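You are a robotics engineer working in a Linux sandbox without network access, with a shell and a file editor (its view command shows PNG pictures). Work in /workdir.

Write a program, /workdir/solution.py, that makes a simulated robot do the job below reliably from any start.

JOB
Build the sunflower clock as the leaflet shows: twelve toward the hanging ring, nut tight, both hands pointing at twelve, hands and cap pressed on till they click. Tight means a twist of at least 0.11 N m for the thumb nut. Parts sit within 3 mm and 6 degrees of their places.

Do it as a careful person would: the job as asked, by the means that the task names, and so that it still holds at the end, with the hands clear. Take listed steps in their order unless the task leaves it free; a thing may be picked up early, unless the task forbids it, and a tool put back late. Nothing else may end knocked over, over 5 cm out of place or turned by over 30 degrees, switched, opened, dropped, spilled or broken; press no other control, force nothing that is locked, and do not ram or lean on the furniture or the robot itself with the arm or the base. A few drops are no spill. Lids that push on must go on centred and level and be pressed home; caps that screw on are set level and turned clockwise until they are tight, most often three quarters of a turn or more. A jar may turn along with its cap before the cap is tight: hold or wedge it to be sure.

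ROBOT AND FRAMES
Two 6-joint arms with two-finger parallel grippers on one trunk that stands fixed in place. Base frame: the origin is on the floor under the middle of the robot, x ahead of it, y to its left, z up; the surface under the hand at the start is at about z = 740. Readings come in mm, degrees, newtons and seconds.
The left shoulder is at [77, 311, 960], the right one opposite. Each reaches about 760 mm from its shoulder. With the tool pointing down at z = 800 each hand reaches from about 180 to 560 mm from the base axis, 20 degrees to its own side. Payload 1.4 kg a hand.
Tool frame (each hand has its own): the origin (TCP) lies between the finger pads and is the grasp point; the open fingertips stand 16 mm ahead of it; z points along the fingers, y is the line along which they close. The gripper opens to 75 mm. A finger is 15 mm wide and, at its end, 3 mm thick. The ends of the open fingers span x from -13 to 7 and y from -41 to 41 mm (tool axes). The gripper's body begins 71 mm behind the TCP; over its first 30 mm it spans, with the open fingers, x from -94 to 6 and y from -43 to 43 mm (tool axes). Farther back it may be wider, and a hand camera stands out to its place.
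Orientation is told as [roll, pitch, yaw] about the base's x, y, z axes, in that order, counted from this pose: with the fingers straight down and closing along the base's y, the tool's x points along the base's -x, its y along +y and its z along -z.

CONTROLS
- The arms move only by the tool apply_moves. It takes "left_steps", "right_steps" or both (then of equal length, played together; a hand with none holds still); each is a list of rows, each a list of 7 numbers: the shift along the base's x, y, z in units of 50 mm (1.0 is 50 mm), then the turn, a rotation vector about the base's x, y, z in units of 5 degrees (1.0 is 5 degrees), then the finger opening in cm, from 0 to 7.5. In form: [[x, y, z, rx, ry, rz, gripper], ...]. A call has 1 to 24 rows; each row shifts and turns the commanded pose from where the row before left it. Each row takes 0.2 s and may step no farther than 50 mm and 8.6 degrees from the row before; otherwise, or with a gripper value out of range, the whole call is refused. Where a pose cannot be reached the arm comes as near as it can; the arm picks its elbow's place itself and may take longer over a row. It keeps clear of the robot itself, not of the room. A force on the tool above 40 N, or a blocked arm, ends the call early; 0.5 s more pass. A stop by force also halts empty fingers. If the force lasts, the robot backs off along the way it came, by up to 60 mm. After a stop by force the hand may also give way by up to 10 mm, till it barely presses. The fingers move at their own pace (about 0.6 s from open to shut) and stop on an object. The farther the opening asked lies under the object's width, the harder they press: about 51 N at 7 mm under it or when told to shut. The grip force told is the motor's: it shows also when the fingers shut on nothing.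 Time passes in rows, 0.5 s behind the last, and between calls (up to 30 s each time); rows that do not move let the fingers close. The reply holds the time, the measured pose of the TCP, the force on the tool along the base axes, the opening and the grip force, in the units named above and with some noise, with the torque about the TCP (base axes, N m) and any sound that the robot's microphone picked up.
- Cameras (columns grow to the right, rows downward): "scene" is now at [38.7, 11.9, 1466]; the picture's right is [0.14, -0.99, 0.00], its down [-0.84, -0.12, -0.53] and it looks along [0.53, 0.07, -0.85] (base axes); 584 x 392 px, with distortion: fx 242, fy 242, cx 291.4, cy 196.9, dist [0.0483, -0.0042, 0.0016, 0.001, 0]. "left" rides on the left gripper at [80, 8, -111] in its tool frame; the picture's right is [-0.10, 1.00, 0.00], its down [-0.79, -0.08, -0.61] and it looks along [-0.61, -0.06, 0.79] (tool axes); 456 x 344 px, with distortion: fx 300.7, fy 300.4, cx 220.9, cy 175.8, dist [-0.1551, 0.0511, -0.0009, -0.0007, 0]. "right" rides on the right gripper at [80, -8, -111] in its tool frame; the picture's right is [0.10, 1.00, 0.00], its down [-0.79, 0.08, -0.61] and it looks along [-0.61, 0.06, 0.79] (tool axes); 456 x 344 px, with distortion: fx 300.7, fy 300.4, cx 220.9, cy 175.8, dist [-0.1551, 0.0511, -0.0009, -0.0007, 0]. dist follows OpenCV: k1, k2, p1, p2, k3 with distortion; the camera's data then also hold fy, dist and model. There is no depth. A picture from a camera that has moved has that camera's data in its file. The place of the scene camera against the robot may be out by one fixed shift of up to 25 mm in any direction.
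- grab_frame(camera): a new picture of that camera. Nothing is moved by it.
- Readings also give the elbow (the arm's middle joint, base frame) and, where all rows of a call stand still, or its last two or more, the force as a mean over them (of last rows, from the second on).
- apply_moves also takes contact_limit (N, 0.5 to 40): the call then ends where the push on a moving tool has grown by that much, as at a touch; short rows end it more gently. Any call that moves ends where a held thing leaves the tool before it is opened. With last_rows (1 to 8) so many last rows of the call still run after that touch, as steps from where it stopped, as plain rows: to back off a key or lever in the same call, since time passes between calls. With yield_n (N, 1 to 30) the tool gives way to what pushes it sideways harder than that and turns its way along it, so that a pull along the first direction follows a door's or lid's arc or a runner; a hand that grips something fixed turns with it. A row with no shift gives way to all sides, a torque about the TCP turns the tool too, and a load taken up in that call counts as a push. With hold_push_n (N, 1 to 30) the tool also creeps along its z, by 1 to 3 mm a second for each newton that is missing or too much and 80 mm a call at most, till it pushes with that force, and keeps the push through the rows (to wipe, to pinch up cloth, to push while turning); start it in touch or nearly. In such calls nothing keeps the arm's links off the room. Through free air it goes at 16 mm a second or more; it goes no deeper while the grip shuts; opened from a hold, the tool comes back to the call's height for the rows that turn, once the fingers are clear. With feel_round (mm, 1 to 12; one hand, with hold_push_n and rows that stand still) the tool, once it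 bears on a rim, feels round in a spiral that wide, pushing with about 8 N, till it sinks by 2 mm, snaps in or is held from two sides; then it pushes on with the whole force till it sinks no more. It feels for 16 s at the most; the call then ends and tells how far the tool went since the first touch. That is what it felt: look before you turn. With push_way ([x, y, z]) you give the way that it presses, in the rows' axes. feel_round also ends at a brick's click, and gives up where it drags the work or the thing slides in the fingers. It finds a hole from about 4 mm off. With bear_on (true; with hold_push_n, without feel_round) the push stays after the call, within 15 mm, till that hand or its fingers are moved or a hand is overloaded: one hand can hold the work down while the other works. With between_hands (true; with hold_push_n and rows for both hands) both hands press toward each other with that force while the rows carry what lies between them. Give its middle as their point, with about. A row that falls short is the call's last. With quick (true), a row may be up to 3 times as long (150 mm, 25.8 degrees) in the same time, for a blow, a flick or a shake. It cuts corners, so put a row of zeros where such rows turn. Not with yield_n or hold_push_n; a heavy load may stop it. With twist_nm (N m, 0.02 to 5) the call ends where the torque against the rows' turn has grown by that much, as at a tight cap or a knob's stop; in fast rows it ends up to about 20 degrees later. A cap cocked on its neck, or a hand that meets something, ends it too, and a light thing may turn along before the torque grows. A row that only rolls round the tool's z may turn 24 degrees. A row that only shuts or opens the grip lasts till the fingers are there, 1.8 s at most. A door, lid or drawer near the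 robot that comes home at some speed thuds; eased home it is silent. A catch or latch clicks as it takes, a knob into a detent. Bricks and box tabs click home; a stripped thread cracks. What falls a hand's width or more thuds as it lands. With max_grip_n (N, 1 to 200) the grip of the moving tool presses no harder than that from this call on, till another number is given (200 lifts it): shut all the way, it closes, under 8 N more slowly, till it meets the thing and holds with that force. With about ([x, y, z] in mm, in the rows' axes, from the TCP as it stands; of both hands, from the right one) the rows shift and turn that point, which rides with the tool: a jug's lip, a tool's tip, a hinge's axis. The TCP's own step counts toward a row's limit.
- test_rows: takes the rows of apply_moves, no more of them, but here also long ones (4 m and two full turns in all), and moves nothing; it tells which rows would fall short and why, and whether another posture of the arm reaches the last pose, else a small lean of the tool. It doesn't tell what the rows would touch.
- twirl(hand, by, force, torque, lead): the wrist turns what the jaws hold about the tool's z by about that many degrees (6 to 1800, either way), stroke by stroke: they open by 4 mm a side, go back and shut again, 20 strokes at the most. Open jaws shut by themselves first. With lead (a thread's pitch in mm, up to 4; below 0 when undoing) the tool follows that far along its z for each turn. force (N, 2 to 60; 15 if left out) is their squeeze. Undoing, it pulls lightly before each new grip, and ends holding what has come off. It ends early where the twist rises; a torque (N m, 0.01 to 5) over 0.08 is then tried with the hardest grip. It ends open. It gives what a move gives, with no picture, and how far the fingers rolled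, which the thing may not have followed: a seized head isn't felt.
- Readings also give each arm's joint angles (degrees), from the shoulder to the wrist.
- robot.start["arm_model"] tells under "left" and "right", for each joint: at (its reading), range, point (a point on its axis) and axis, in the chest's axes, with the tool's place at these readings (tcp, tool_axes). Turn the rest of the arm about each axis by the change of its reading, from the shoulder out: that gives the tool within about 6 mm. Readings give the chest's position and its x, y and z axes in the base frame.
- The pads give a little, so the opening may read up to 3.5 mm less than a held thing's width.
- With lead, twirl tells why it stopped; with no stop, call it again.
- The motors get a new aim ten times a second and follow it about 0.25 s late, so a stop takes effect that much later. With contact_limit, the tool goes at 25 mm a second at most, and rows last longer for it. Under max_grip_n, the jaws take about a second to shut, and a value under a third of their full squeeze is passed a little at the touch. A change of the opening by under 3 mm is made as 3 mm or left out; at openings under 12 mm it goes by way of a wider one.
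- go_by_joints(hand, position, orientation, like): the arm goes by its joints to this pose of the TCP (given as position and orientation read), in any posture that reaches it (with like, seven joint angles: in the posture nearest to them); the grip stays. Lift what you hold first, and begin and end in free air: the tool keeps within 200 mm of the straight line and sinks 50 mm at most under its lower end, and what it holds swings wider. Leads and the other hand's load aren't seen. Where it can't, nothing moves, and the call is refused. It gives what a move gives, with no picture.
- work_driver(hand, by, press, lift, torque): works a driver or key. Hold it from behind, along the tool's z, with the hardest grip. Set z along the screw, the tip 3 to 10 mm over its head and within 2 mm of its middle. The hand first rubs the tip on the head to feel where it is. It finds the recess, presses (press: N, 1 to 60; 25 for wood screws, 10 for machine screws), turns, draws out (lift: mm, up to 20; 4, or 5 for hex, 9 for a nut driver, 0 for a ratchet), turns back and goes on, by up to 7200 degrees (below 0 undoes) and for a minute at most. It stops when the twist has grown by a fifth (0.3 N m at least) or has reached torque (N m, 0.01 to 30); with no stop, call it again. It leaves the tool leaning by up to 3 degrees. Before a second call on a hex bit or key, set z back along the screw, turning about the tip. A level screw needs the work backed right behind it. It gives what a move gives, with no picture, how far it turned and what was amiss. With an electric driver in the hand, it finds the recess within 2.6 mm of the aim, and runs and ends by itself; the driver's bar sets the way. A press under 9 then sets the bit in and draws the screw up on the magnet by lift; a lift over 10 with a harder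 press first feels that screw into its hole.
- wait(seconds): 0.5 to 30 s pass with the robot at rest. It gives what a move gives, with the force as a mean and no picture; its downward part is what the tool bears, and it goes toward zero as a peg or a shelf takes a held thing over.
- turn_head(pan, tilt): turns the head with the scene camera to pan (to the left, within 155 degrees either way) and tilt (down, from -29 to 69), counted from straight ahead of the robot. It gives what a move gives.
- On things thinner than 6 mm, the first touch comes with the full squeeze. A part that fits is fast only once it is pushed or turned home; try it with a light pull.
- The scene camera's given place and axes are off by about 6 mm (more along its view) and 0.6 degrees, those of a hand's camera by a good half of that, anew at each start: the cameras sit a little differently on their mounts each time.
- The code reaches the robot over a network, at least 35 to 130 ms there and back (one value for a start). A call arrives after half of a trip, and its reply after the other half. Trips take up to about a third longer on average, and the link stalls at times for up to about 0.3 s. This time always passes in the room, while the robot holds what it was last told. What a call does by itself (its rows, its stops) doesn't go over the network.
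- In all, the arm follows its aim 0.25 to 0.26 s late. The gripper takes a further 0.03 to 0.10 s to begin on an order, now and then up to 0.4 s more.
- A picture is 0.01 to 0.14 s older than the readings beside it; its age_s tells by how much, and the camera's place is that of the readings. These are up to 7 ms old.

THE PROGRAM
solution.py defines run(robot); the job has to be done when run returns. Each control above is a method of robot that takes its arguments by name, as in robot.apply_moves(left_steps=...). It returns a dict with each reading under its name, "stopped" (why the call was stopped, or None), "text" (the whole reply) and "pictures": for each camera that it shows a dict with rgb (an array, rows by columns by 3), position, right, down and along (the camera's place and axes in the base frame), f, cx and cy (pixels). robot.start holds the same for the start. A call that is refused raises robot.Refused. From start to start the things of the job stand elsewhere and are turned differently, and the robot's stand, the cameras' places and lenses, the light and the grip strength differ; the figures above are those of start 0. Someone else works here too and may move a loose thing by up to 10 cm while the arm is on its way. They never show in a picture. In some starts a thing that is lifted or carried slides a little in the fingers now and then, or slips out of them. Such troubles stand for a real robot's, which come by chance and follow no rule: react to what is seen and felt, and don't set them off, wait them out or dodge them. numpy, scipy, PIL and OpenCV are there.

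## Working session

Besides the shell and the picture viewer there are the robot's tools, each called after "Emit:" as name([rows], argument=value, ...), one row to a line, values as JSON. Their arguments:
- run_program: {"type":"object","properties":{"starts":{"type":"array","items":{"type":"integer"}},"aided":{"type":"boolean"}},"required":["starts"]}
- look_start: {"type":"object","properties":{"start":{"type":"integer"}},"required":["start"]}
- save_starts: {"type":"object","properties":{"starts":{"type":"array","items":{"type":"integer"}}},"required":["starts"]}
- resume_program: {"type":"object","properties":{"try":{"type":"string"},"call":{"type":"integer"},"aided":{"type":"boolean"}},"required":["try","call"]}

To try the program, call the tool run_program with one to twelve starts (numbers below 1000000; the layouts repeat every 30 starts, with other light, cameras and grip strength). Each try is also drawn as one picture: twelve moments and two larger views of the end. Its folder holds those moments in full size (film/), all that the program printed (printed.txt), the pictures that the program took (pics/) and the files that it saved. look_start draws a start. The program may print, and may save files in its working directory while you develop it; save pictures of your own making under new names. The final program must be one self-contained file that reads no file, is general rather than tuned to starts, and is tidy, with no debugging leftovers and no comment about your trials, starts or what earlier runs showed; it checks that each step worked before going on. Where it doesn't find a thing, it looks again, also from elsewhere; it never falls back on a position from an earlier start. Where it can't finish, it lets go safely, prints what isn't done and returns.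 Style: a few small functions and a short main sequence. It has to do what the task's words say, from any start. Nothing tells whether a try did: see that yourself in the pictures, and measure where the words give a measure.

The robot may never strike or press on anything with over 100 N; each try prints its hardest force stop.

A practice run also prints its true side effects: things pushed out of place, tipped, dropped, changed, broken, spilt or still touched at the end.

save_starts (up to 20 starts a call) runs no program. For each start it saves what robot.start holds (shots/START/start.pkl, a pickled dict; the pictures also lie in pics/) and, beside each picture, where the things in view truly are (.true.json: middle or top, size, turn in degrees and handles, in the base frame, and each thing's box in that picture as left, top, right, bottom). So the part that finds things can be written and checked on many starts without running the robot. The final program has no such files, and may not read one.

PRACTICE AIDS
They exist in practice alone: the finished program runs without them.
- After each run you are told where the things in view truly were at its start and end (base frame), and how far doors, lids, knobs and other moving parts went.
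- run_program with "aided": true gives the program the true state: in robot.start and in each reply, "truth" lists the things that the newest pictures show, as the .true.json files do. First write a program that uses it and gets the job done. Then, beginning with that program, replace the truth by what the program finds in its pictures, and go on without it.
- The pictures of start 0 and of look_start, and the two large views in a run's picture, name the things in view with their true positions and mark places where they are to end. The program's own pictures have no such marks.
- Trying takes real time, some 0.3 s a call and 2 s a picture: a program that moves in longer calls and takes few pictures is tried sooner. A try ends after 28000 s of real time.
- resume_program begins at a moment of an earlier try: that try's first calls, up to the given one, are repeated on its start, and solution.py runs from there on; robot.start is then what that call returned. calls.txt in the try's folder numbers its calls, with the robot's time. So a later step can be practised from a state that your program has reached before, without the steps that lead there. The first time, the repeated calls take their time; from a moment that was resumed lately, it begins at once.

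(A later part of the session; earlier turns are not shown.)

Emit:
run_program(starts=[32,34,42,44,46,47,49,51,53,59,37,43], aided=true)

```text
start 32: the program ran to its end; ended at 1373 s after 1120 calls; force stops 0; side effects: none; picture: runs/036_start32/film.png
truly, at the start (base frame, mm): clock back middle [559.0, 107.0, 794.0], turned -91.0 degrees; wooden petal middle [367.0, 426.0, 752.0], turned -49.0 degrees; wooden petal middle [505.0, 332.0, 754.0], turned 89.0 degrees; wooden petal middle [597.0, 336.0, 754.0], turned -72.0 degrees; wooden petal middle [733.0, 398.0, 751.0], turned -93.0 degrees; wooden petal middle [334.0, -51.0, 745.0], turned 99.0 degrees; wooden petal middle [460.0, -321.0, 751.0], turned 4.0 degrees; wooden petal middle [588.0, 501.0, 754.0], turned -88.0 degrees; wooden petal middle [657.0, 455.0, 754.0], turned 89.0 degrees; seed face middle [689.0, -211.0, 758.0], turned -176.0 degrees; thumb nut middle [492.0, 444.0, 753.0], turned 19.0 degrees; hour hand middle [447.0, -226.0, 753.0], turned -91.0 degrees; end cap middle [419.0, 317.0, 755.0], turned 58.0 degrees; sunflower clock parts board middle [547.0, 108.0, 744.0], turned -91.0 degrees
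truly, at the end (base frame, mm): clock back middle [438.0, 28.0, 794.0], turned 18.0 degrees; wooden petal middle [357.0, 22.0, 778.0], turned 176.0 degrees; wooden petal middle [376.0, -40.0, 778.0], turned -140.0 degrees; wooden petal middle [435.0, -69.0, 778.0], turned -96.0 degrees; wooden petal middle [386.0, 82.0, 778.0], turned 131.0 degrees; wooden petal middle [505.0, 71.0, 778.0], turned 42.0 degrees; wooden petal middle [526.0, 11.0, 778.0], turned -2.0 degrees; wooden petal middle [497.0, -47.0, 778.0], turned -49.0 degrees; wooden petal middle [450.0, 101.0, 778.0], turned 85.0 degrees; seed face middle [442.0, 16.0, 792.0], turned 18.0 degrees; thumb nut middle [442.0, 16.0, 805.0], turned -74.0 degrees; hour hand middle [438.0, 31.0, 817.0], turned 18.0 degrees; minute hand middle [434.0, 40.0, 828.0], turned 18.0 degrees; end cap middle [442.0, 16.0, 839.0], turned 14.0 degrees; coffee bean beaker middle [340.0, -650.0, 920.0], turned 90.0 degrees; sponge middle [485.0, -555.0, 896.0]
Missed: the cap did not click.
Missed: the cap did not click.
The clock is built.
calls 1120 sim 1372.7 real 2099 cpu 67

start 34: the program ran to its end; ended at 1015 s after 749 calls; force stops 0; side effects: none; picture: runs/036_start34/film.png
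truly, at the start (base frame, mm): clock back middle [567.0, 105.0, 794.0], turned -90.0 degrees; wooden petal middle [453.0, 361.0, 754.0], turned -146.0 degrees; wooden petal middle [239.0, 183.0, 745.0], turned -136.0 degrees; wooden petal middle [585.0, 329.0, 754.0], turned 90.0 degrees; wooden petal middle [660.0, 329.0, 754.0], turned 90.0 degrees; wooden petal middle [360.0, -44.0, 751.0], turned -160.0 degrees; wooden petal middle [442.0, -127.0, 754.0], turned 174.0 degrees; wooden petal middle [728.0, 454.0, 753.0], turned 95.0 degrees; wooden petal middle [601.0, 463.0, 754.0], turned 56.0 degrees; seed face middle [615.0, -130.0, 758.0], turned 42.0 degrees; thumb nut middle [494.0, 469.0, 753.0], turned 114.0 degrees; hour hand middle [461.0, -230.0, 753.0], turned -90.0 degrees; minute hand middle [581.0, -255.0, 753.0], turned -90.0 degrees; end cap middle [440.0, 559.0, 747.0], turned 167.0 degrees; sunflower clock parts board middle [555.0, 105.0, 744.0], turned -90.0 degrees
truly, at the end (base frame, mm): clock back middle [441.0, 15.0, 794.0], turned 78.0 degrees; wooden petal middle [525.0, -36.0, 778.0], turned -34.0 degrees; wooden petal middle [405.0, -58.0, 778.0], turned -125.0 degrees; wooden petal middle [537.0, 28.0, 778.0], turned 10.0 degrees; wooden petal middle [384.0, 61.0, 778.0], turned 146.0 degrees; wooden petal middle [469.0, -72.0, 778.0], turned -79.0 degrees; wooden petal middle [437.0, 97.0, 778.0], turned 100.0 degrees; wooden petal middle [370.0, -3.0, 778.0], turned -169.0 degrees; wooden petal middle [503.0, 85.0, 778.0], turned 56.0 degrees; seed face middle [247.0, -99.0, 749.0], turned 150.0 degrees; thumb nut middle [494.0, 469.0, 753.0], turned 114.0 degrees; hour hand middle [461.0, -230.0, 753.0], turned -90.0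 degrees; minute hand middle [581.0, -255.0, 753.0], turned -90.0 degrees; end cap middle [440.0, 559.0, 747.0], turned 167.0 degrees; coffee bean beaker middle [340.0, -650.0, 920.0], turned 90.0 degrees; sponge middle [485.0, -555.0, 896.0]
Missed: no grip on the face was found.
Missed: no grip on the face was found.
Missed: no grip on the face was found.
Missed: the face did not go over the pin.
Missed: the face did not go over the pin.
Missed: the face did not go over the pin.
Not done: gave up after 6 tries. On the clock: ['petal', 'petal', 'petal', 'petal', 'petal', 'petal', 'petal', 'petal'].
calls 749 sim 1015.2 real 1176 cpu 52

start 42: the program ran to its end; ended at 1020 s after 683 calls; force stops 0; side effects: none; picture: runs/036_start42/film.png
truly, at the start (base frame, mm): clock back middle [567.0, 105.0, 794.0], turned -90.0 degrees; wooden petal middle [471.0, 313.0, 754.0], turned 15.0 degrees; wooden petal middle [449.0, 514.0, 754.0], turned 127.0 degrees; wooden petal middle [585.0, 329.0, 754.0], turned 90.0 degrees; wooden petal middle [680.0, 368.0, 754.0], turned -3.0 degrees; wooden petal middle [287.0, -9.0, 745.0], turned -6.0 degrees; wooden petal middle [347.0, -145.0, 745.0], turned 111.0 degrees; wooden petal middle [622.0, 513.0, 754.0], turned -26.0 degrees; wooden petal middle [728.0, 507.0, 753.0], turned 103.0 degrees; seed face middle [630.0, -135.0, 758.0], turned -90.0 degrees; thumb nut middle [505.0, 435.0, 753.0], turned -90.0 degrees; hour hand middle [461.0, -230.0, 753.0], turned -90.0 degrees; end cap middle [322.0, 356.0, 746.0], turned 71.0 degrees; sunflower clock parts board middle [555.0, 105.0, 744.0], turned -90.0 degrees
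truly, at the end (base frame, mm): clock back middle [448.0, 27.0, 794.0], turned 20.0 degrees; wooden petal middle [366.0, 20.0, 778.0], turned 178.0 degrees; wooden petal middle [388.0, -43.0, 778.0], turned -137.0 degrees; wooden petal middle [448.0, -68.0, 778.0], turned -92.0 degrees; wooden petal middle [457.0, 100.0, 778.0], turned 87.0 degrees; wooden petal middle [515.0, 72.0, 778.0], turned 42.0 degrees; wooden petal middle [538.0, 12.0, 778.0], turned -3.0 degrees; wooden petal middle [510.0, -46.0, 778.0], turned -47.0 degrees; wooden petal middle [440.0, 546.0, 745.0], turned 170.0 degrees; seed face middle [630.0, -136.0, 758.0], turned -90.0 degrees; thumb nut middle [504.0, 434.0, 753.0], turned -90.0 degrees; hour hand middle [460.0, -231.0, 753.0], turned -90.0 degrees; minute hand middle [581.0, -256.0, 753.0], turned -90.0 degrees; end cap middle [322.0, 356.0, 746.0], turned 71.0 degrees; coffee bean beaker middle [340.0, -650.0, 920.0], turned 90.0 degrees; sponge middle [485.0, -555.0, 896.0]
Missed: no grip on the petal was found.
Missed: no grip on the petal was found.
Missed: no grip on the petal was found.
Missed: no grip on the petal was found.
Missed: no grip on the petal was found.
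Missed: no grip on the petal was found.
Not done: gave up after 6 tries. On the clock: ['petal', 'petal', 'petal', 'petal', 'petal', 'petal', 'petal'].
calls 683 sim 1019.6 real 1157 cpu 76

start 44: the program ran to its end; ended at 1067 s after 778 calls; force stops 0; side effects: none; picture: runs/036_start44/film.png
truly, at the start (base frame, mm): clock back middle [558.0, 167.0, 794.0], turned -90.0 degrees; wooden petal middle [482.0, 413.0, 754.0], turned 80.0 degrees; wooden petal middle [305.0, 455.0, 745.0], turned -73.0 degrees; wooden petal middle [575.0, 391.0, 754.0], turned 90.0 degrees; wooden petal middle [711.0, 429.0, 754.0], turned 0.0 degrees; wooden petal middle [350.0, 30.0, 751.0], turned 144.0 degrees; wooden petal middle [501.0, -57.0, 754.0], turned -90.0 degrees; wooden petal middle [624.0, 568.0, 754.0], turned 87.0 degrees; wooden petal middle [715.0, 545.0, 754.0], turned 141.0 degrees; seed face middle [621.0, -73.0, 758.0], turned -90.0 degrees; thumb nut middle [488.0, 581.0, 753.0], turned 149.0 degrees; hour hand middle [451.0, -168.0, 753.0], turned -90.0 degrees; minute hand middle [571.0, -193.0, 753.0], turned -90.0 degrees; end cap middle [416.0, 547.0, 755.0], turned 160.0 degrees; coffee bean beaker middle [340.0, -600.0, 920.0], turned 90.0 degrees; sponge middle [485.0, -505.0, 896.0]
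truly, at the end (base frame, mm): clock back middle [432.0, -7.0, 794.0], turned 61.0 degrees; wooden petal middle [432.0, -94.0, 788.0], turned -92.0 degrees; wooden petal middle [433.0, -97.0, 778.0], turned -96.0 degrees; wooden petal middle [497.0, -82.0, 778.0], turned -52.0 degrees; wooden petal middle [391.0, 54.0, 778.0], turned 128.0 degrees; wooden petal middle [512.0, 42.0, 778.0], turned 38.0 degrees; wooden petal middle [453.0, 76.0, 778.0], turned 83.0 degrees; wooden petal middle [531.0, -23.0, 778.0], turned -7.0 degrees; wooden petal middle [359.0, -3.0, 778.0], turned 175.0 degrees; seed face middle [259.0, 142.0, 749.0], turned -30.0 degrees; thumb nut middle [488.0, 581.0, 753.0], turned 149.0 degrees; hour hand middle [451.0, -168.0, 753.0], turned -90.0 degrees; minute hand middle [571.0, -193.0, 753.0], turned -90.0 degrees; end cap middle [416.0, 547.0, 755.0], turned 160.0 degrees; coffee bean beaker middle [340.0, -600.0, 920.0], turned 90.0 degrees; sponge middle [485.0, -505.0, 896.0]
Missed: the petal is not in the hand.
Missed: the petal is not where it was.
Missed: the petal is not where it was.
Missed: the petal is not where it was.
Missed: the petal is not where it was.
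Missed: the petal is not where it was.
Missed: the petal is not where it was.
Not done: gave up after 6 tries. On the clock: ['petal', 'petal', 'petal'].
calls 778 sim 1066.8 real 1250 cpu 77

start 46: the program ran to its end; ended at 1182 s after 951 calls; force stops 0; side effects: none; picture: runs/036_start46/film.png
truly, at the start (base frame, mm): clock back middle [567.0, 5.0, 794.0], turned -90.0 degrees; wooden petal middle [236.0, 131.0, 745.0], turned -46.0 degrees; wooden petal middle [483.0, 257.0, 754.0], turned 73.0 degrees; wooden petal middle [585.0, 229.0, 754.0], turned 90.0 degrees; wooden petal middle [660.0, 229.0, 754.0], turned 90.0 degrees; wooden petal middle [361.0, -192.0, 750.0], turned -57.0 degrees; wooden petal middle [517.0, -423.0, 752.0], turned -160.0 degrees; wooden petal middle [580.0, 414.0, 754.0], turned 176.0 degrees; wooden petal middle [731.0, 286.0, 752.0], turned 94.0 degrees; seed face middle [567.0, -235.0, 758.0], turned 5.0 degrees; thumb nut middle [487.0, 417.0, 753.0], turned 44.0 degrees; hour hand middle [461.0, -330.0, 753.0], turned -90.0 degrees; end cap middle [331.0, 241.0, 746.0], turned -20.0 degrees; sunflower clock parts board middle [555.0, 5.0, 744.0], turned -90.0 degrees
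truly, at the end (base frame, mm): clock back middle [452.0, 20.0, 794.0], turned 18.0 degrees; wooden petal middle [371.0, 15.0, 778.0], turned 176.0 degrees; wooden petal middle [390.0, -48.0, 778.0], turned -140.0 degrees; wooden petal middle [449.0, -77.0, 778.0], turned -95.0 degrees; wooden petal middle [463.0, 92.0, 778.0], turned 84.0 degrees; wooden petal middle [520.0, 64.0, 778.0], turned 40.0 degrees; wooden petal middle [539.0, 3.0, 778.0], turned -3.0 degrees; wooden petal middle [510.0, -55.0, 778.0], turned -50.0 degrees; wooden petal middle [402.0, 72.0, 778.0], turned 130.0 degrees; seed face middle [456.0, 8.0, 792.0], turned 18.0 degrees; thumb nut middle [455.0, 8.0, 805.0], turned -82.0 degrees; hour hand middle [451.0, 23.0, 817.0], turned 18.0 degrees; minute hand middle [448.0, 33.0, 828.0], turned 17.0 degrees; end cap middle [455.0, 8.0, 839.0], turned -48.0 degrees; sponge middle [485.0, -655.0, 896.0]; coffee bean beaker middle [340.0, -750.0, 920.0], turned 90.0 degrees
Not done: not seen in place: thumb nut. On the clock: ['petal', 'petal', 'petal', 'petal', 'petal', 'petal', 'petal', 'petal', 'face', 'thumb nut', 'hour hand', 'minute hand', 'cap'].
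calls 951 sim 1182.2 real 1773 cpu 60

start 47: the program ran to its end; ended at 1359 s after 1293 calls; force stops 0; side effects: none; picture: runs/036_start47/film.png
truly, at the start (base frame, mm): clock back middle [567.0, 105.0, 794.0], turned -90.0 degrees; wooden petal middle [405.0, 499.0, 754.0], turned -148.0 degrees; wooden petal middle [311.0, 318.0, 745.0], turned 33.0 degrees; wooden petal middle [585.0, 329.0, 754.0], turned 90.0 degrees; wooden petal middle [660.0, 329.0, 754.0], turned 90.0 degrees; wooden petal middle [418.0, -144.0, 754.0], turned 83.0 degrees; wooden petal middle [510.0, -119.0, 754.0], turned -90.0 degrees; wooden petal middle [558.0, 524.0, 754.0], turned 11.0 degrees; wooden petal middle [707.0, 488.0, 754.0], turned -57.0 degrees; seed face middle [625.0, -166.0, 758.0], turned 91.0 degrees; thumb nut middle [482.0, 370.0, 753.0], turned 143.0 degrees; hour hand middle [461.0, -230.0, 753.0], turned -90.0 degrees; minute hand middle [581.0, -255.0, 753.0], turned -90.0 degrees; end cap middle [223.0, 348.0, 746.0], turned -71.0 degrees; coffee bean beaker middle [340.0, -650.0, 920.0], turned 90.0 degrees; sponge middle [485.0, -555.0, 896.0]
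truly, at the end (base frame, mm): clock back middle [443.0, -14.0, 794.0], turned 17.0 degrees; wooden petal middle [282.0, -110.0, 745.0], turned -122.0 degrees; wooden petal middle [358.0, -17.0, 778.0], turned 174.0 degrees; wooden petal middle [439.0, -110.0, 778.0], turned -96.0 degrees; wooden petal middle [456.0, 58.0, 778.0], turned 84.0 degrees; wooden petal middle [535.0, -35.0, 778.0], turned -5.0 degrees; wooden petal middle [516.0, 30.0, 778.0], turned 39.0 degrees; wooden petal middle [503.0, -94.0, 778.0], turned -50.0 degrees; wooden petal middle [395.0, 39.0, 778.0], turned 129.0 degrees; seed face middle [625.0, -166.0, 758.0], turned 91.0 degrees; thumb nut middle [482.0, 370.0, 753.0], turned 143.0 degrees; hour hand middle [461.0, -230.0, 753.0], turned -90.0 degrees; minute hand middle [581.0, -255.0, 753.0], turned -90.0 degrees; end cap middle [223.0, 348.0, 746.0], turned -71.0 degrees; coffee bean beaker middle [340.0, -650.0, 920.0], turned 90.0 degrees; sponge middle [485.0, -555.0, 896.0]
Missed: the petal did not go in.
Missed: the petal did not go in.
Missed: the petal is not in the hand.
Missed: the petal is not where it was.
Missed: the petal is not where it was.
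Missed: the petal is not where it was.
Missed: the petal is not where it was.
Missed: the petal is not where it was.
Missed: the petal is not where it was.
Not done: gave up after 6 tries. On the clock: ['petal', 'petal', 'petal'].
calls 1293 sim 1358.6 real 1904 cpu 106

start 49: the program ran to its end; ended at 1901 s after 1844 calls; force stops 0; side effects: none; picture: runs/036_start49/film.png
truly, at the start (base frame, mm): clock back middle [555.0, 56.0, 794.0], turned -91.0 degrees; wooden petal middle [467.0, 292.0, 754.0], turned 142.0 degrees; wooden petal middle [336.0, 262.0, 750.0], turned -154.0 degrees; wooden petal middle [577.0, 280.0, 754.0], turned 89.0 degrees; wooden petal middle [728.0, 468.0, 752.0], turned -75.0 degrees; wooden petal middle [348.0, -171.0, 750.0], turned 74.0 degrees; wooden petal middle [493.0, -166.0, 754.0], turned -91.0 degrees; wooden petal middle [639.0, 475.0, 754.0], turned -93.0 degrees; wooden petal middle [670.0, 331.0, 754.0], turned 133.0 degrees; seed face middle [613.0, -185.0, 758.0], turned -91.0 degrees; thumb nut middle [505.0, 445.0, 753.0], turned -16.0 degrees; hour hand middle [441.0, -276.0, 753.0], turned -91.0 degrees; minute hand middle [561.0, -304.0, 753.0], turned -91.0 degrees; end cap middle [399.0, 428.0, 755.0], turned -29.0 degrees; sunflower clock parts board middle [542.0, 57.0, 744.0], turned -91.0 degrees; sponge middle [485.0, -605.0, 896.0]
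truly, at the end (base frame, mm): clock back middle [423.0, 7.0, 794.0], turned 120.0 degrees; wooden petal middle [262.0, -109.0, 745.0], turned -90.0 degrees; wooden petal middle [445.0, -72.0, 778.0], turned -82.0 degrees; wooden petal middle [518.0, 24.0, 778.0], turned 8.0 degrees; wooden petal middle [382.0, -56.0, 778.0], turned -127.0 degrees; wooden petal middle [363.0, 66.0, 778.0], turned 143.0 degrees; wooden petal middle [422.0, 100.0, 778.0], turned 98.0 degrees; wooden petal middle [503.0, -40.0, 778.0], turned -37.0 degrees; wooden petal middle [350.0, 1.0, 778.0], turned -172.0 degrees; seed face middle [612.0, -185.0, 758.0], turned -91.0 degrees; thumb nut middle [504.0, 444.0, 753.0], turned -16.0 degrees; hour hand middle [441.0, -277.0, 753.0], turned -91.0 degrees; minute hand middle [561.0, -304.0, 753.0], turned -91.0 degrees; coffee bean beaker middle [340.0, -700.0, 920.0], turned 90.0 degrees; sponge middle [485.0, -605.0, 896.0]
Missed: the petal is not where it was.
Missed: the petal is not where it was.
Missed: the fingers did not get down beside the petal.
Missed: the petal was not found.
Missed: the petal is not where it was.
Missed: the petal did not go in.
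Missed: the petal did not go in.
Missed: the petal is not where it was.
Missed: the petal is not where it was.
Missed: the petal is not where it was.
Missed: the petal did not go in.
Missed: the petal is not where it was.
Missed: the petal is not where it was.
Not done: gave up after 6 tries. On the clock: ['petal', 'petal', 'petal', 'petal', 'petal'].
calls 1844 sim 1901.3 real 2818 cpu 205

start 51: the program ran to its end; ended at 1273 s after 1081 calls; force stops 0; side effects: none; picture: runs/036_start51/film.png
truly, at the start (base frame, mm): clock back middle [567.0, 105.0, 794.0], turned -90.0 degrees; wooden petal middle [290.0, 309.0, 745.0], turned -19.0 degrees; wooden petal middle [495.0, 304.0, 754.0], turned -147.0 degrees; wooden petal middle [585.0, 329.0, 754.0], turned 90.0 degrees; wooden petal middle [660.0, 329.0, 754.0], turned 90.0 degrees; wooden petal middle [360.0, -86.0, 751.0], turned -142.0 degrees; wooden petal middle [474.0, -310.0, 754.0], turned 1.0 degrees; wooden petal middle [560.0, 501.0, 754.0], turned 1.0 degrees; wooden petal middle [674.0, 521.0, 754.0], turned 114.0 degrees; seed face middle [630.0, -116.0, 758.0], turned 0.0 degrees; thumb nut middle [517.0, 435.0, 753.0], turned 106.0 degrees; hour hand middle [461.0, -230.0, 753.0], turned -90.0 degrees; end cap middle [444.0, 550.0, 746.0], turned -27.0 degrees; sunflower clock parts board middle [555.0, 105.0, 744.0], turned -90.0 degrees
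truly, at the end (base frame, mm): clock back middle [428.0, -14.0, 794.0], turned 29.0 degrees; wooden petal middle [253.0, -45.0, 745.0], turned -92.0 degrees; wooden petal middle [380.0, -87.0, 782.0], turned -153.0 degrees; wooden petal middle [445.0, -110.0, 778.0], turned -82.0 degrees; wooden petal middle [430.0, 66.0, 780.0], turned 97.0 degrees; wooden petal middle [487.0, 42.0, 778.0], turned 53.0 degrees; wooden petal middle [520.0, -15.0, 778.0], turned 6.0 degrees; wooden petal middle [501.0, -78.0, 778.0], turned -38.0 degrees; wooden petal middle [370.0, 28.0, 778.0], turned 139.0 degrees; seed face middle [630.0, -116.0, 758.0], turned 0.0 degrees; thumb nut middle [517.0, 435.0, 753.0], turned 106.0 degrees; hour hand middle [461.0, -230.0, 753.0], turned -90.0 degrees; minute hand middle [581.0, -255.0, 753.0], turned -90.0 degrees; end cap middle [444.0, 550.0, 746.0], turned -27.0 degrees; coffee bean beaker middle [340.0, -650.0, 920.0], turned 90.0 degrees; sponge middle [485.0, -555.0, 896.0]
Missed: the petal is not where it was.
Missed: the petal does not sit right.
Missed: the petal is not in the hand.
Missed: the petal is not where it was.
Missed: the petal is not where it was.
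Missed: the fingers did not get down beside the petal.
Missed: the clock is not where it was.
Missed: the petal did not go in.
Not done: gave up after 6 tries. On the clock: ['petal', 'petal'].
calls 1081 sim 1273.0 real 1873 cpu 122

start 53: the program ran to its end; ended at 2544 s after 2468 calls; force stops 0; side effects: none; picture: runs/036_start53/film.png
truly, at the start (base frame, mm): clock back middle [533.0, 101.0, 794.0], turned -179.0 degrees; wooden petal middle [418.0, 407.0, 754.0], turned 22.0 degrees; wooden petal middle [299.0, 296.0, 745.0], turned -63.0 degrees; wooden petal middle [585.0, 329.0, 754.0], turned 90.0 degrees; wooden petal middle [698.0, 374.0, 754.0], turned -10.0 degrees; wooden petal middle [423.0, -85.0, 754.0], turned -1.0 degrees; wooden petal middle [510.0, -119.0, 754.0], turned -90.0 degrees; wooden petal middle [585.0, 454.0, 754.0], turned 90.0 degrees; wooden petal middle [710.0, 516.0, 754.0], turned 89.0 degrees; seed face middle [630.0, -135.0, 758.0], turned -90.0 degrees; thumb nut middle [487.0, 520.0, 753.0], turned 148.0 degrees; hour hand middle [461.0, -230.0, 753.0], turned -90.0 degrees; end cap middle [446.0, 467.0, 755.0], turned -78.0 degrees; sunflower clock parts board middle [555.0, 105.0, 744.0], turned -90.0 degrees
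truly, at the end (base frame, mm): clock back middle [445.0, 12.0, 794.0], turned 102.0 degrees; wooden petal middle [541.0, 0.0, 778.0], turned -10.0 degrees; wooden petal middle [272.0, -122.0, 745.0], turned -124.0 degrees; wooden petal middle [510.0, 223.0, 754.0], turned -89.0 degrees; wooden petal middle [443.0, -68.0, 778.0], turned -99.0 degrees; wooden petal middle [388.0, -33.0, 778.0], turned -146.0 degrees; wooden petal middle [527.0, 64.0, 778.0], turned 35.0 degrees; wooden petal middle [375.0, 31.0, 778.0], turned 167.0 degrees; wooden petal middle [504.0, -55.0, 778.0], turned -57.0 degrees; seed face middle [630.0, -135.0, 758.0], turned -90.0 degrees; thumb nut middle [487.0, 520.0, 753.0], turned 148.0 degrees; hour hand middle [461.0, -230.0, 753.0], turned -90.0 degrees; minute hand middle [581.0, -255.0, 753.0], turned -90.0 degrees; end cap middle [446.0, 467.0, 755.0], turned -78.0 degrees; coffee bean beaker middle [340.0, -650.0, 920.0], turned 90.0 degrees; sponge middle [485.0, -555.0, 896.0]
Missed: the right arm was stopped: stopped in row 7 (right hand): the held thing left the tool; the commanded pose is now the measured one.
Missed: the petal did not go in.
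Missed: the petal can't be brought to its place.
Missed: the petal is not where it was.
Missed: the petal did not go in.
Missed: the petal did not go in.
Missed: the petal did not go in.
Missed: the petal did not go in.
Missed: the petal did not go in.
Not done: gave up after 6 tries. On the clock: ['petal', 'petal', 'petal', 'petal', 'petal'].
calls 2468 sim 2543.9 real 3825 cpu 187

start 59: the program ran to its end; ended at 1599 s after 1389 calls; force stops 0; side effects: none; picture: runs/036_start59/film.png
truly, at the start (base frame, mm): clock back middle [538.0, 82.0, 794.0], turned 1.0 degrees; wooden petal middle [236.0, 319.0, 745.0], turned 27.0 degrees; wooden petal middle [457.0, 519.0, 754.0], turned -47.0 degrees; wooden petal middle [560.0, 333.0, 754.0], turned -26.0 degrees; wooden petal middle [660.0, 329.0, 754.0], turned 90.0 degrees; wooden petal middle [278.0, -7.0, 745.0], turned -67.0 degrees; wooden petal middle [451.0, -118.0, 754.0], turned 164.0 degrees; wooden petal middle [616.0, 487.0, 754.0], turned -78.0 degrees; wooden petal middle [728.0, 498.0, 754.0], turned 158.0 degrees; seed face middle [603.0, -140.0, 758.0], turned 89.0 degrees; thumb nut middle [477.0, 410.0, 753.0], turned -11.0 degrees; hour hand middle [461.0, -230.0, 753.0], turned -90.0 degrees; minute hand middle [581.0, -255.0, 753.0], turned -90.0 degrees; end cap middle [420.0, 419.0, 755.0], turned -15.0 degrees; sunflower clock parts board middle [555.0, 105.0, 744.0], turned -90.0 degrees; sponge middle [485.0, -555.0, 896.0]
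truly, at the end (base frame, mm): clock back middle [408.0, 21.0, 794.0], turned 113.0 degrees; wooden petal middle [350.0, 30.0, 784.0], turned -166.0 degrees; wooden petal middle [244.0, 52.0, 745.0], turned -86.0 degrees; wooden petal middle [421.0, -60.0, 778.0], turned -88.0 degrees; wooden petal middle [418.0, 109.0, 778.0], turned 90.0 degrees; wooden petal middle [480.0, 88.0, 778.0], turned 46.0 degrees; wooden petal middle [505.0, 27.0, 778.0], turned 1.0 degrees; wooden petal middle [355.0, -84.0, 760.0], turned 111.0 degrees; wooden petal middle [359.0, 83.0, 778.0], turned 136.0 degrees; seed face middle [281.0, -137.0, 749.0], turned 179.0 degrees; thumb nut middle [477.0, 410.0, 753.0], turned -11.0 degrees; hour hand middle [461.0, -230.0, 753.0], turned -90.0 degrees; minute hand middle [581.0, -255.0, 753.0], turned -90.0 degrees; end cap middle [420.0, 419.0, 755.0], turned -15.0 degrees; coffee bean beaker middle [340.0, -650.0, 920.0], turned 90.0 degrees; sponge middle [485.0, -555.0, 896.0]
Missed: the petal does not sit right.
Missed: the right arm was stopped: stopped in row 7 (right hand): the held thing left the tool; the commanded pose is now the measured one.
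Missed: the petal did not go in.
Missed: the petal is not in the hand.
Missed: the petal is not where it was.
Missed: the petal is not where it was.
Missed: the petal is not where it was.
Missed: the petal is not where it was.
Missed: the petal did not go in.
Not done: gave up after 6 tries. On the clock: ['petal', 'petal', 'petal', 'petal', 'petal'].
calls 1389 sim 1599.4 real 2283 cpu 134

start 37: the program ran to its end; ended at 1427 s after 1105 calls; force stops 0; side effects: none; picture: runs/036_start37/film.png
truly, at the start (base frame, mm): clock back middle [567.0, 105.0, 794.0], turned -90.0 degrees; wooden petal middle [368.0, 286.0, 750.0], turned 102.0 degrees; wooden petal middle [372.0, 478.0, 752.0], turned -173.0 degrees; wooden petal middle [585.0, 329.0, 754.0], turned 90.0 degrees; wooden petal middle [667.0, 342.0, 754.0], turned 64.0 degrees; wooden petal middle [356.0, 1.0, 751.0], turned -167.0 degrees; wooden petal middle [510.0, -119.0, 754.0], turned -90.0 degrees; wooden petal middle [538.0, 486.0, 754.0], turned 179.0 degrees; wooden petal middle [705.0, 488.0, 754.0], turned -114.0 degrees; seed face middle [630.0, -135.0, 758.0], turned -90.0 degrees; thumb nut middle [505.0, 435.0, 753.0], turned -90.0 degrees; hour hand middle [461.0, -230.0, 753.0], turned -90.0 degrees; minute hand middle [581.0, -255.0, 753.0], turned -90.0 degrees; end cap middle [297.0, 337.0, 746.0], turned 97.0 degrees; sunflower clock parts board middle [555.0, 105.0, 744.0], turned -90.0 degrees; sponge middle [485.0, -555.0, 896.0]
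truly, at the end (base frame, mm): clock back middle [438.0, 17.0, 794.0], turned 78.0 degrees; wooden petal middle [465.0, -69.0, 778.0], turned -80.0 degrees; wooden petal middle [520.0, -32.0, 778.0], turned -33.0 degrees; wooden petal middle [498.0, 83.0, 778.0], turned 56.0 degrees; wooden petal middle [382.0, 63.0, 778.0], turned 145.0 degrees; wooden petal middle [436.0, 98.0, 778.0], turned 100.0 degrees; wooden petal middle [401.0, -55.0, 778.0], turned -125.0 degrees; wooden petal middle [535.0, 31.0, 778.0], turned 11.0 degrees; wooden petal middle [368.0, -1.0, 778.0], turned -170.0 degrees; seed face middle [450.0, 15.0, 792.0], turned 78.0 degrees; thumb nut middle [450.0, 15.0, 805.0], turned -166.0 degrees; hour hand middle [435.0, 18.0, 817.0], turned 78.0 degrees; minute hand middle [425.0, 20.0, 828.0], turned 78.0 degrees; end cap middle [450.0, 15.0, 839.0], turned 8.0 degrees; coffee bean beaker middle [340.0, -650.0, 920.0], turned 90.0 degrees; sponge middle [485.0, -555.0, 896.0]
Missed: the petal is not where it was.
The clock is built.
calls 1105 sim 1426.6 real 2046 cpu 62

start 43: the program ran to its end; ended at 984 s after 764 calls; force stops 0; side effects: none; picture: runs/036_start43/film.png
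truly, at the start (base frame, mm): clock back middle [567.0, 105.0, 794.0], turned -90.0 degrees; wooden petal middle [367.0, 317.0, 752.0], turned -31.0 degrees; wooden petal middle [499.0, 306.0, 754.0], turned 63.0 degrees; wooden petal middle [585.0, 329.0, 754.0], turned 90.0 degrees; wooden petal middle [699.0, 391.0, 754.0], turned 8.0 degrees; wooden petal middle [361.0, -141.0, 751.0], turned 151.0 degrees; wooden petal middle [510.0, -119.0, 754.0], turned -90.0 degrees; wooden petal middle [564.0, 483.0, 754.0], turned -92.0 degrees; wooden petal middle [657.0, 528.0, 754.0], turned -43.0 degrees; seed face middle [627.0, -149.0, 758.0], turned 10.0 degrees; thumb nut middle [506.0, 507.0, 753.0], turned -92.0 degrees; hour hand middle [461.0, -230.0, 753.0], turned -90.0 degrees; minute hand middle [581.0, -255.0, 753.0], turned -90.0 degrees; end cap middle [266.0, 456.0, 746.0], turned 61.0 degrees; sunflower clock parts board middle [555.0, 105.0, 744.0], turned -90.0 degrees
truly, at the end (base frame, mm): clock back middle [424.0, -14.0, 794.0], turned 28.0 degrees; wooden petal middle [347.0, -33.0, 778.0], turned -174.0 degrees; wooden petal middle [296.0, -136.0, 745.0], turned -122.0 degrees; wooden petal middle [436.0, -114.0, 780.0], turned -90.0 degrees; wooden petal middle [366.0, 30.0, 778.0], turned 138.0 degrees; wooden petal middle [517.0, -16.0, 778.0], turned 5.0 degrees; wooden petal middle [485.0, 44.0, 778.0], turned 51.0 degrees; wooden petal middle [497.0, -79.0, 778.0], turned -39.0 degrees; wooden petal middle [422.0, 60.0, 778.0], turned 95.0 degrees; seed face middle [627.0, -149.0, 758.0], turned 10.0 degrees; thumb nut middle [506.0, 507.0, 753.0], turned -92.0 degrees; hour hand middle [461.0, -230.0, 753.0], turned -90.0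 degrees; minute hand middle [581.0, -255.0, 753.0], turned -90.0 degrees; end cap middle [266.0, 456.0, 746.0], turned 61.0 degrees; coffee bean beaker middle [340.0, -650.0, 920.0], turned 90.0 degrees; sponge middle [485.0, -555.0, 896.0]
Missed: the left arm was stopped: stopped in row 6 (left hand): the held thing left the tool; the commanded pose is now the measured one.
Missed: the petal is not in the hand.
Missed: the petal did not go in.
Missed: the petal is not where it was.
Missed: the petal is not where it was.
Missed: the petal is out of reach.
Missed: the petal is out of reach.
Not done: gave up after 6 tries. On the clock: ['petal', 'petal'].
calls 764 sim 984.3 real 1227 cpu 69
```

```bash
cd /workdir/dev && for s in 32 37 44 47 51 43; do echo "== $s"; grep -A12 "\] strays" ../runs/036_start$s/say.txt | grep "strays\|seated\|  clock" | head -12 | cut -c1-150; done
```

```text
== 32
[553 685s] strays 
[556 688s]   clock [443.3  16.8 773.4 109. ] d [ 1.  -0.5 -1.3 -0.1 -0.1 -0.2] tilt 0.07 share 0.75 true [438.0, 27.0, 794.0] 19.0 tilt 0
[556 688s]   seated True petal [-0.1  0.6  0.1  0.3  0.1  0.2] share 0.86 TRUE [ 0.3 -0.3  0. ] yaw -0 tilt 0
[556 688s]   seated True petal [ 0.7  0.4 -0.1  0.7  0.6 -0.8] share 0.9 TRUE [-0.8  0.5  0. ] yaw -1 tilt 0
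[556 688s]   seated True petal [ 0.   1.  -0.5 -0.2 -0.3  0.7] share 0.9 TRUE [ 0.1 -0.2  0. ] yaw 0 tilt 0
[556 688s]   seated True petal [ 1.5  1.4 -0.2 -1.5 -0.4  0.8] share 0.83 TRUE [1.1 0.8 0. ] yaw 0 tilt 0
[556 688s]   seated True petal [ 1.9  0.5 -0.1 -0.9 -0.4  0.2] share 0.92 TRUE [0.8 0.3 0. ] yaw 0 tilt 0
[556 688s]   seated True petal [ 0.7  0.2  0.2 -0.3  0.4  0.2] share 0.95 TRUE [-0.2 -0.2  0. ] yaw -0 tilt 0
[556 688s]   seated True petal [ 0.1 -0.8  0.2  0.4  0.2 -0.9] share 0.96 TRUE [ 0.6 -1.9  0. ] yaw -2 tilt 0
[556 688s]   seated True petal [ 1.1 -0.2  0.4  0.1 -0.2 -0.6] share 0.85 TRUE [ 1.  -1.4  0. ] yaw -0 tilt 0
[1111 1359s] strays 
[1114 1363s]   clock [444.5  17.7 773.7 108.9] d [ 0.8 -1.   0.7  0.2  0.1  0. ] tilt 0.17 share 0.67 true [438.0, 28.0, 794.0] 18.0 tilt 0
== 37
[584 759s] strays 
[587 763s]   clock [450.8  16.8 773.6 169.4] d [-0.8 -5.  -1.6 -0.3 -0.1 -0.1] tilt 0.2 share 0.72 true [436.0, 17.0, 794.0] 79.0 tilt 0
[587 763s]   seated True petal [-0.1 -0.6 -0.3  0.6  0.1 -0.6] share 0.93 TRUE [-0.2 -1.1  0. ] yaw -0 tilt 0
[587 763s]   seated True petal [ 1.3  0.3 -0.5 -0.8  0.8  0.9] share 0.87 TRUE [ 1.2 -0.3  0. ] yaw -0 tilt 0
[587 763s]   seated True petal [ 1.3  0.4 -0.  -1.2  0.7  1. ] share 0.96 TRUE [0.5 0.2 0. ] yaw -0 tilt 0
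[587 763s]   seated True petal [-0.5  1.   0.1  0.2 -0.1  1.4] share 0.92 TRUE [-1.2  0.6  0. ] yaw 0 tilt 0
[587 763s]   seated True petal [ 2.   0.3  0.   1.   0.6 -0.1] share 0.93 TRUE [1.  0.2 0. ] yaw 1 tilt 0
[587 763s]   seated True petal [-1.4  0.3  0.3  1.1 -0.1  0.8] share 0.98 TRUE [-1.7 -0.3  0. ] yaw 0 tilt 0
[587 763s]   seated True petal [-1.4  0.   0.3  0.2  0.  -0. ] share 0.99 TRUE [-2.1 -0.6  0. ] yaw -0 tilt 0
[587 763s]   seated True petal [-1.2  1.5 -0.7 -1.1  0.   0.1] share 0.92 TRUE [-0.6 -0.1  0. ] yaw -0 tilt 0
[1096 1413s] strays 
[1099 1417s]   clock [453.5  18.1 772.9 168.9] d [-0.9 -2.6 -0.2  0.  -0.2  0.1] tilt 0.33 share 0.77 true [438.0, 17.0, 794.0] 78.0 tilt 0
== 44
[552 740s] strays 
[555 743s]   clock [450.4  18.2 773.6 111. ] d [ 0.5 -1.3 -0.7 -0.1 -0.3 -0.1] tilt 0.12 share 0.8 true [445.0, 30.0, 794.0] 21.0 tilt 0
[555 743s]   seated False petal [ 4.6  0.   0.3  0.8 -0.5  0.5] share 0.98 TRUE [ 4.1 -0.1  0. ] yaw -0 tilt 0
[555 743s]   seated False petal [ 4.4  0.3  0.5 -0.1  0.6 -0.2] share 0.95 TRUE [3.7 0.5 0. ] yaw 0 tilt 0
[555 743s]   seated False petal [ 4.3  0.9 -0.7 -0.7  0.1  0.4] share 0.91 TRUE [5.3 0.2 0. ] yaw 0 tilt 0
[555 743s]   seated False petal [ 4.6  0.5 -0.3 -0.6 -0.6 -0.3] share 0.96 TRUE [ 4.9 -0.1  0. ] yaw 0 tilt 0
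[555 743s]   seated False petal [ 4.2 -0.3  0.3 -1.1 -0.4 -0.1] share 0.91 TRUE [4.8 0.1 0. ] yaw 0 tilt 0
[555 743s]   seated False petal [ 4.4 -0.1  0.6 -0.5  0.6  0.2] share 0.91 TRUE [4.5 0.2 0. ] yaw 0 tilt 0
[555 743s]   seated True petal [ 0.1 -0.9 -0.3  0.7 -0.3  0. ] share 0.99 TRUE [ 0.2 -0.5  0. ] yaw -0 tilt 0
[555 743s]   seated True petal [ 1.9  0.3 -0.2 -0.5 -0.1 -0.3] share 0.96 TRUE [2.4 0.2 0. ] yaw -0 tilt 0
[560 752s]   clock [450.8  16.7 771.4 111.1] d [-1.6  0.2 -2.2  0.4  0.1  0.1] tilt 0.47 share 0.73 true [445.0, 30.0, 794.0] 21.0 tilt 0
[560 752s]   seated False petal [ 4.  -0.1  0.6 -0.3  0.2  0. ] share 0.88 TRUE [ 4.1 -0.1  0. ] yaw -0 tilt 0
== 47
[510 659s] strays 
[513 662s]   clock [451.   11.5 773.3 110.3] d [-0.2  0.8 -1.1  0.   0.1 -0.2] tilt 0.04 share 0.81 true [446.0, 23.0, 794.0] 20.0 tilt 0
[513 662s]   seated False petal [ 4.6 -0.2  0.1  0.2  0.2 -0.4] share 0.88 TRUE [ 4.3 -0.1  0. ] yaw 0 tilt 0
[513 662s]   seated False petal [ 4.7  0.3  0.5  0.5  0.9 -0.6] share 0.91 TRUE [ 5.  -0.8  0. ] yaw 0 tilt 0
[513 662s]   seated False petal [ 4.   0.6 -0.5 -0.7  0.1  0.3] share 0.9 TRUE [4.2 0.6 0. ] yaw 0 tilt 0
[513 662s]   seated False petal [ 4.6  0.7 -0.4 -1.3 -0.7 -0.3] share 0.97 TRUE [4.7 1.5 0. ] yaw 0 tilt 0
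[513 662s]   seated False petal [ 4.1 -0.1  0.3 -0.5 -0.3 -0. ] share 0.81 TRUE [4.8 0.8 0. ] yaw 0 tilt 0
[513 662s]   seated False petal [ 5.  -0.3  0.5 -0.   1.3  1.3] share 0.95 TRUE [ 5.3 -0.2  0. ] yaw 0 tilt 0
[513 662s]   seated True petal [-0.2 -0.8 -0.1  0.7 -0.1 -0.1] share 0.98 TRUE [-0.6 -0.2  0. ] yaw 0 tilt 0
[513 662s]   seated True petal [-1.7 -0.3  0.2  0.2 -0.1 -0.6] share 0.83 TRUE [-1.9 -0.   0. ] yaw 0 tilt 0
[518 671s]   clock [451.5  12.1 772.5 110.7] d [ 0.3 -0.7 -0.8  0.1  0.1  0.4] tilt 0.18 share 0.8 true [446.0, 23.0, 794.0] 20.0 tilt 0
[518 671s]   seated False petal [ 4.5 -0.3  0.4  0.2  0.3 -0.1] share 0.89 TRUE [ 4.3 -0.1  0. ] yaw 0 tilt 0
== 51
[632 788s] strays 
[635 792s]   clock [455.   15.7 773.6 112.1] d [ 0.3  0.2 -1.4 -0.  -0.1 -0.1] tilt 0.05 share 0.82 true [450.0, 28.0, 794.0] 23.0 tilt 0
[635 792s]   seated False petal [ 4.4  0.1  0.2  0.4 -0.1 -0. ] share 0.92 TRUE [ 4.3 -1.   0. ] yaw -0 tilt 0
[635 792s]   seated False petal [ 4.7  0.2  0.4  0.5  0.8 -0.4] share 0.91 TRUE [ 4.3 -0.7  0. ] yaw -1 tilt 0
[635 792s]   seated False petal [ 4.   0.6 -0.6 -0.6  0.2  0.3] share 0.86 TRUE [ 4.7 -0.8  0. ] yaw -0 tilt 0
[635 792s]   seated False petal [ 4.6  0.6 -0.3 -0.8 -0.8 -0.4] share 0.94 TRUE [ 4.5 -1.3  0. ] yaw -0 tilt 0
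[635 792s]   seated False petal [ 4.5 -0.   0.3 -1.  -0.4 -0.1] share 0.89 TRUE [ 5.  -0.5  0. ] yaw -0 tilt 0
[635 792s]   seated False petal [ 4.6 -0.4  0.8 -0.4  1.3  1.5] share 0.94 TRUE [ 4.3 -0.5  0. ] yaw -0 tilt 0
[635 792s]   seated True petal [-0.1 -0.5 -0.3  0.5 -0.2  0.1] share 0.91 TRUE [ 0.  -1.1  0. ] yaw -0 tilt 0
[635 792s]   seated True petal [-1.7 -0.6  0.   0.4  0.  -1.1] share 0.83 TRUE [-1.1 -1.7  0. ] yaw -2 tilt 0
[640 801s]   clock [456.2  15.7 772.4 112.4] d [-0.5 -1.1 -1.3  0.4 -0.   0.3] tilt 0.33 share 0.72 true [450.0, 28.0, 794.0] 23.0 tilt 0
[640 801s]   seated False petal [ 3.2 -0.1  1.  -0.2 -0.5 -0.1] share 0.84 TRUE [ 4.3 -1.   0. ] yaw -0 tilt 0
== 43
[565 730s] strays 
[568 734s]   clock [447.4  13.6 774.  110.8] d [ 0.2  0.9 -0.9 -0.1  0.1 -0.2] tilt 0.09 share 0.8 true [442.0, 26.0, 794.0] 21.0 tilt 0
[568 734s]   seated False petal [ 4.6  0.1  0.2  0.7  0.2 -0. ] share 0.92 TRUE [ 4.8 -0.8  0. ] yaw -0 tilt 0
[568 734s]   seated False petal [ 4.9  0.3  0.5  1.4  0.7 -0.4] share 0.96 TRUE [ 4.7 -0.4  0. ] yaw -1 tilt 0
[568 734s]   seated False petal [ 4.1  0.7 -0.4 -0.8  0.2  0.4] share 0.9 TRUE [ 4.4 -0.9  0. ] yaw -0 tilt 0
[568 734s]   seated False petal [ 4.6  0.5 -0.2 -0.4 -0.5 -0. ] share 0.98 TRUE [ 4.2 -0.8  0. ] yaw -0 tilt 0
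[568 734s]   seated False petal [ 4.3  0.1  0.2 -0.8 -0.1  0.3] share 0.92 TRUE [ 4.9 -0.9  0. ] yaw -0 tilt 0
[568 734s]   seated False petal [ 4.9 -0.4  0.6 -0.5  1.3  1.7] share 0.98 TRUE [ 5.2 -0.5  0. ] yaw -0 tilt 0
[568 734s]   seated True petal [ 1.1 -0.6  0.   0.9  0.3 -1.3] share 0.96 TRUE [ 1.3 -1.4  0. ] yaw -2 tilt 0
[568 734s]   seated True petal [ 0.3  0.2  0.1  0.2 -0.2 -0.1] share 0.88 TRUE [ 0.3 -0.5  0. ] yaw -0 tilt 0
[573 743s]   clock [446.4  15.4 772.  111.2] d [ 2.   0.3 -2.   0.2 -0.   0.4] tilt 0.2 share 0.78 true [442.0, 26.0, 794.0] 21.0 tilt 0
[573 743s]   seated False petal [ 5.5 -0.1  0.2  0.7  1.1 -0.1] share 0.83 TRUE [ 4.8 -0.8  0. ] yaw -0 tilt 0
```

```bash
cd /workdir && ls && wc -l src/* && ls runs | tail -30
```

```text
dev
pics
runs
shots
solution.py
src
start0
  136 src/a_geometry.py
  116 src/b_shapes.py
  270 src/c_vision.py
  199 src/d_arm.py
  413 src/e_bench.py
  376 src/f_steps.py
 1510 total
032_start5
032_start6
032_start7
032_start8
033_start1
034_start1
035_start1
035_start12
035_start14
035_start17
035_start19
035_start20
035_start21
035_start23
035_start29
035_start3
035_start4
035_start6
036_start32
036_start34
036_start37
036_start42
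036_start43
036_start44
036_start46
036_start47
036_start49
036_start51
036_start53
036_start59
```

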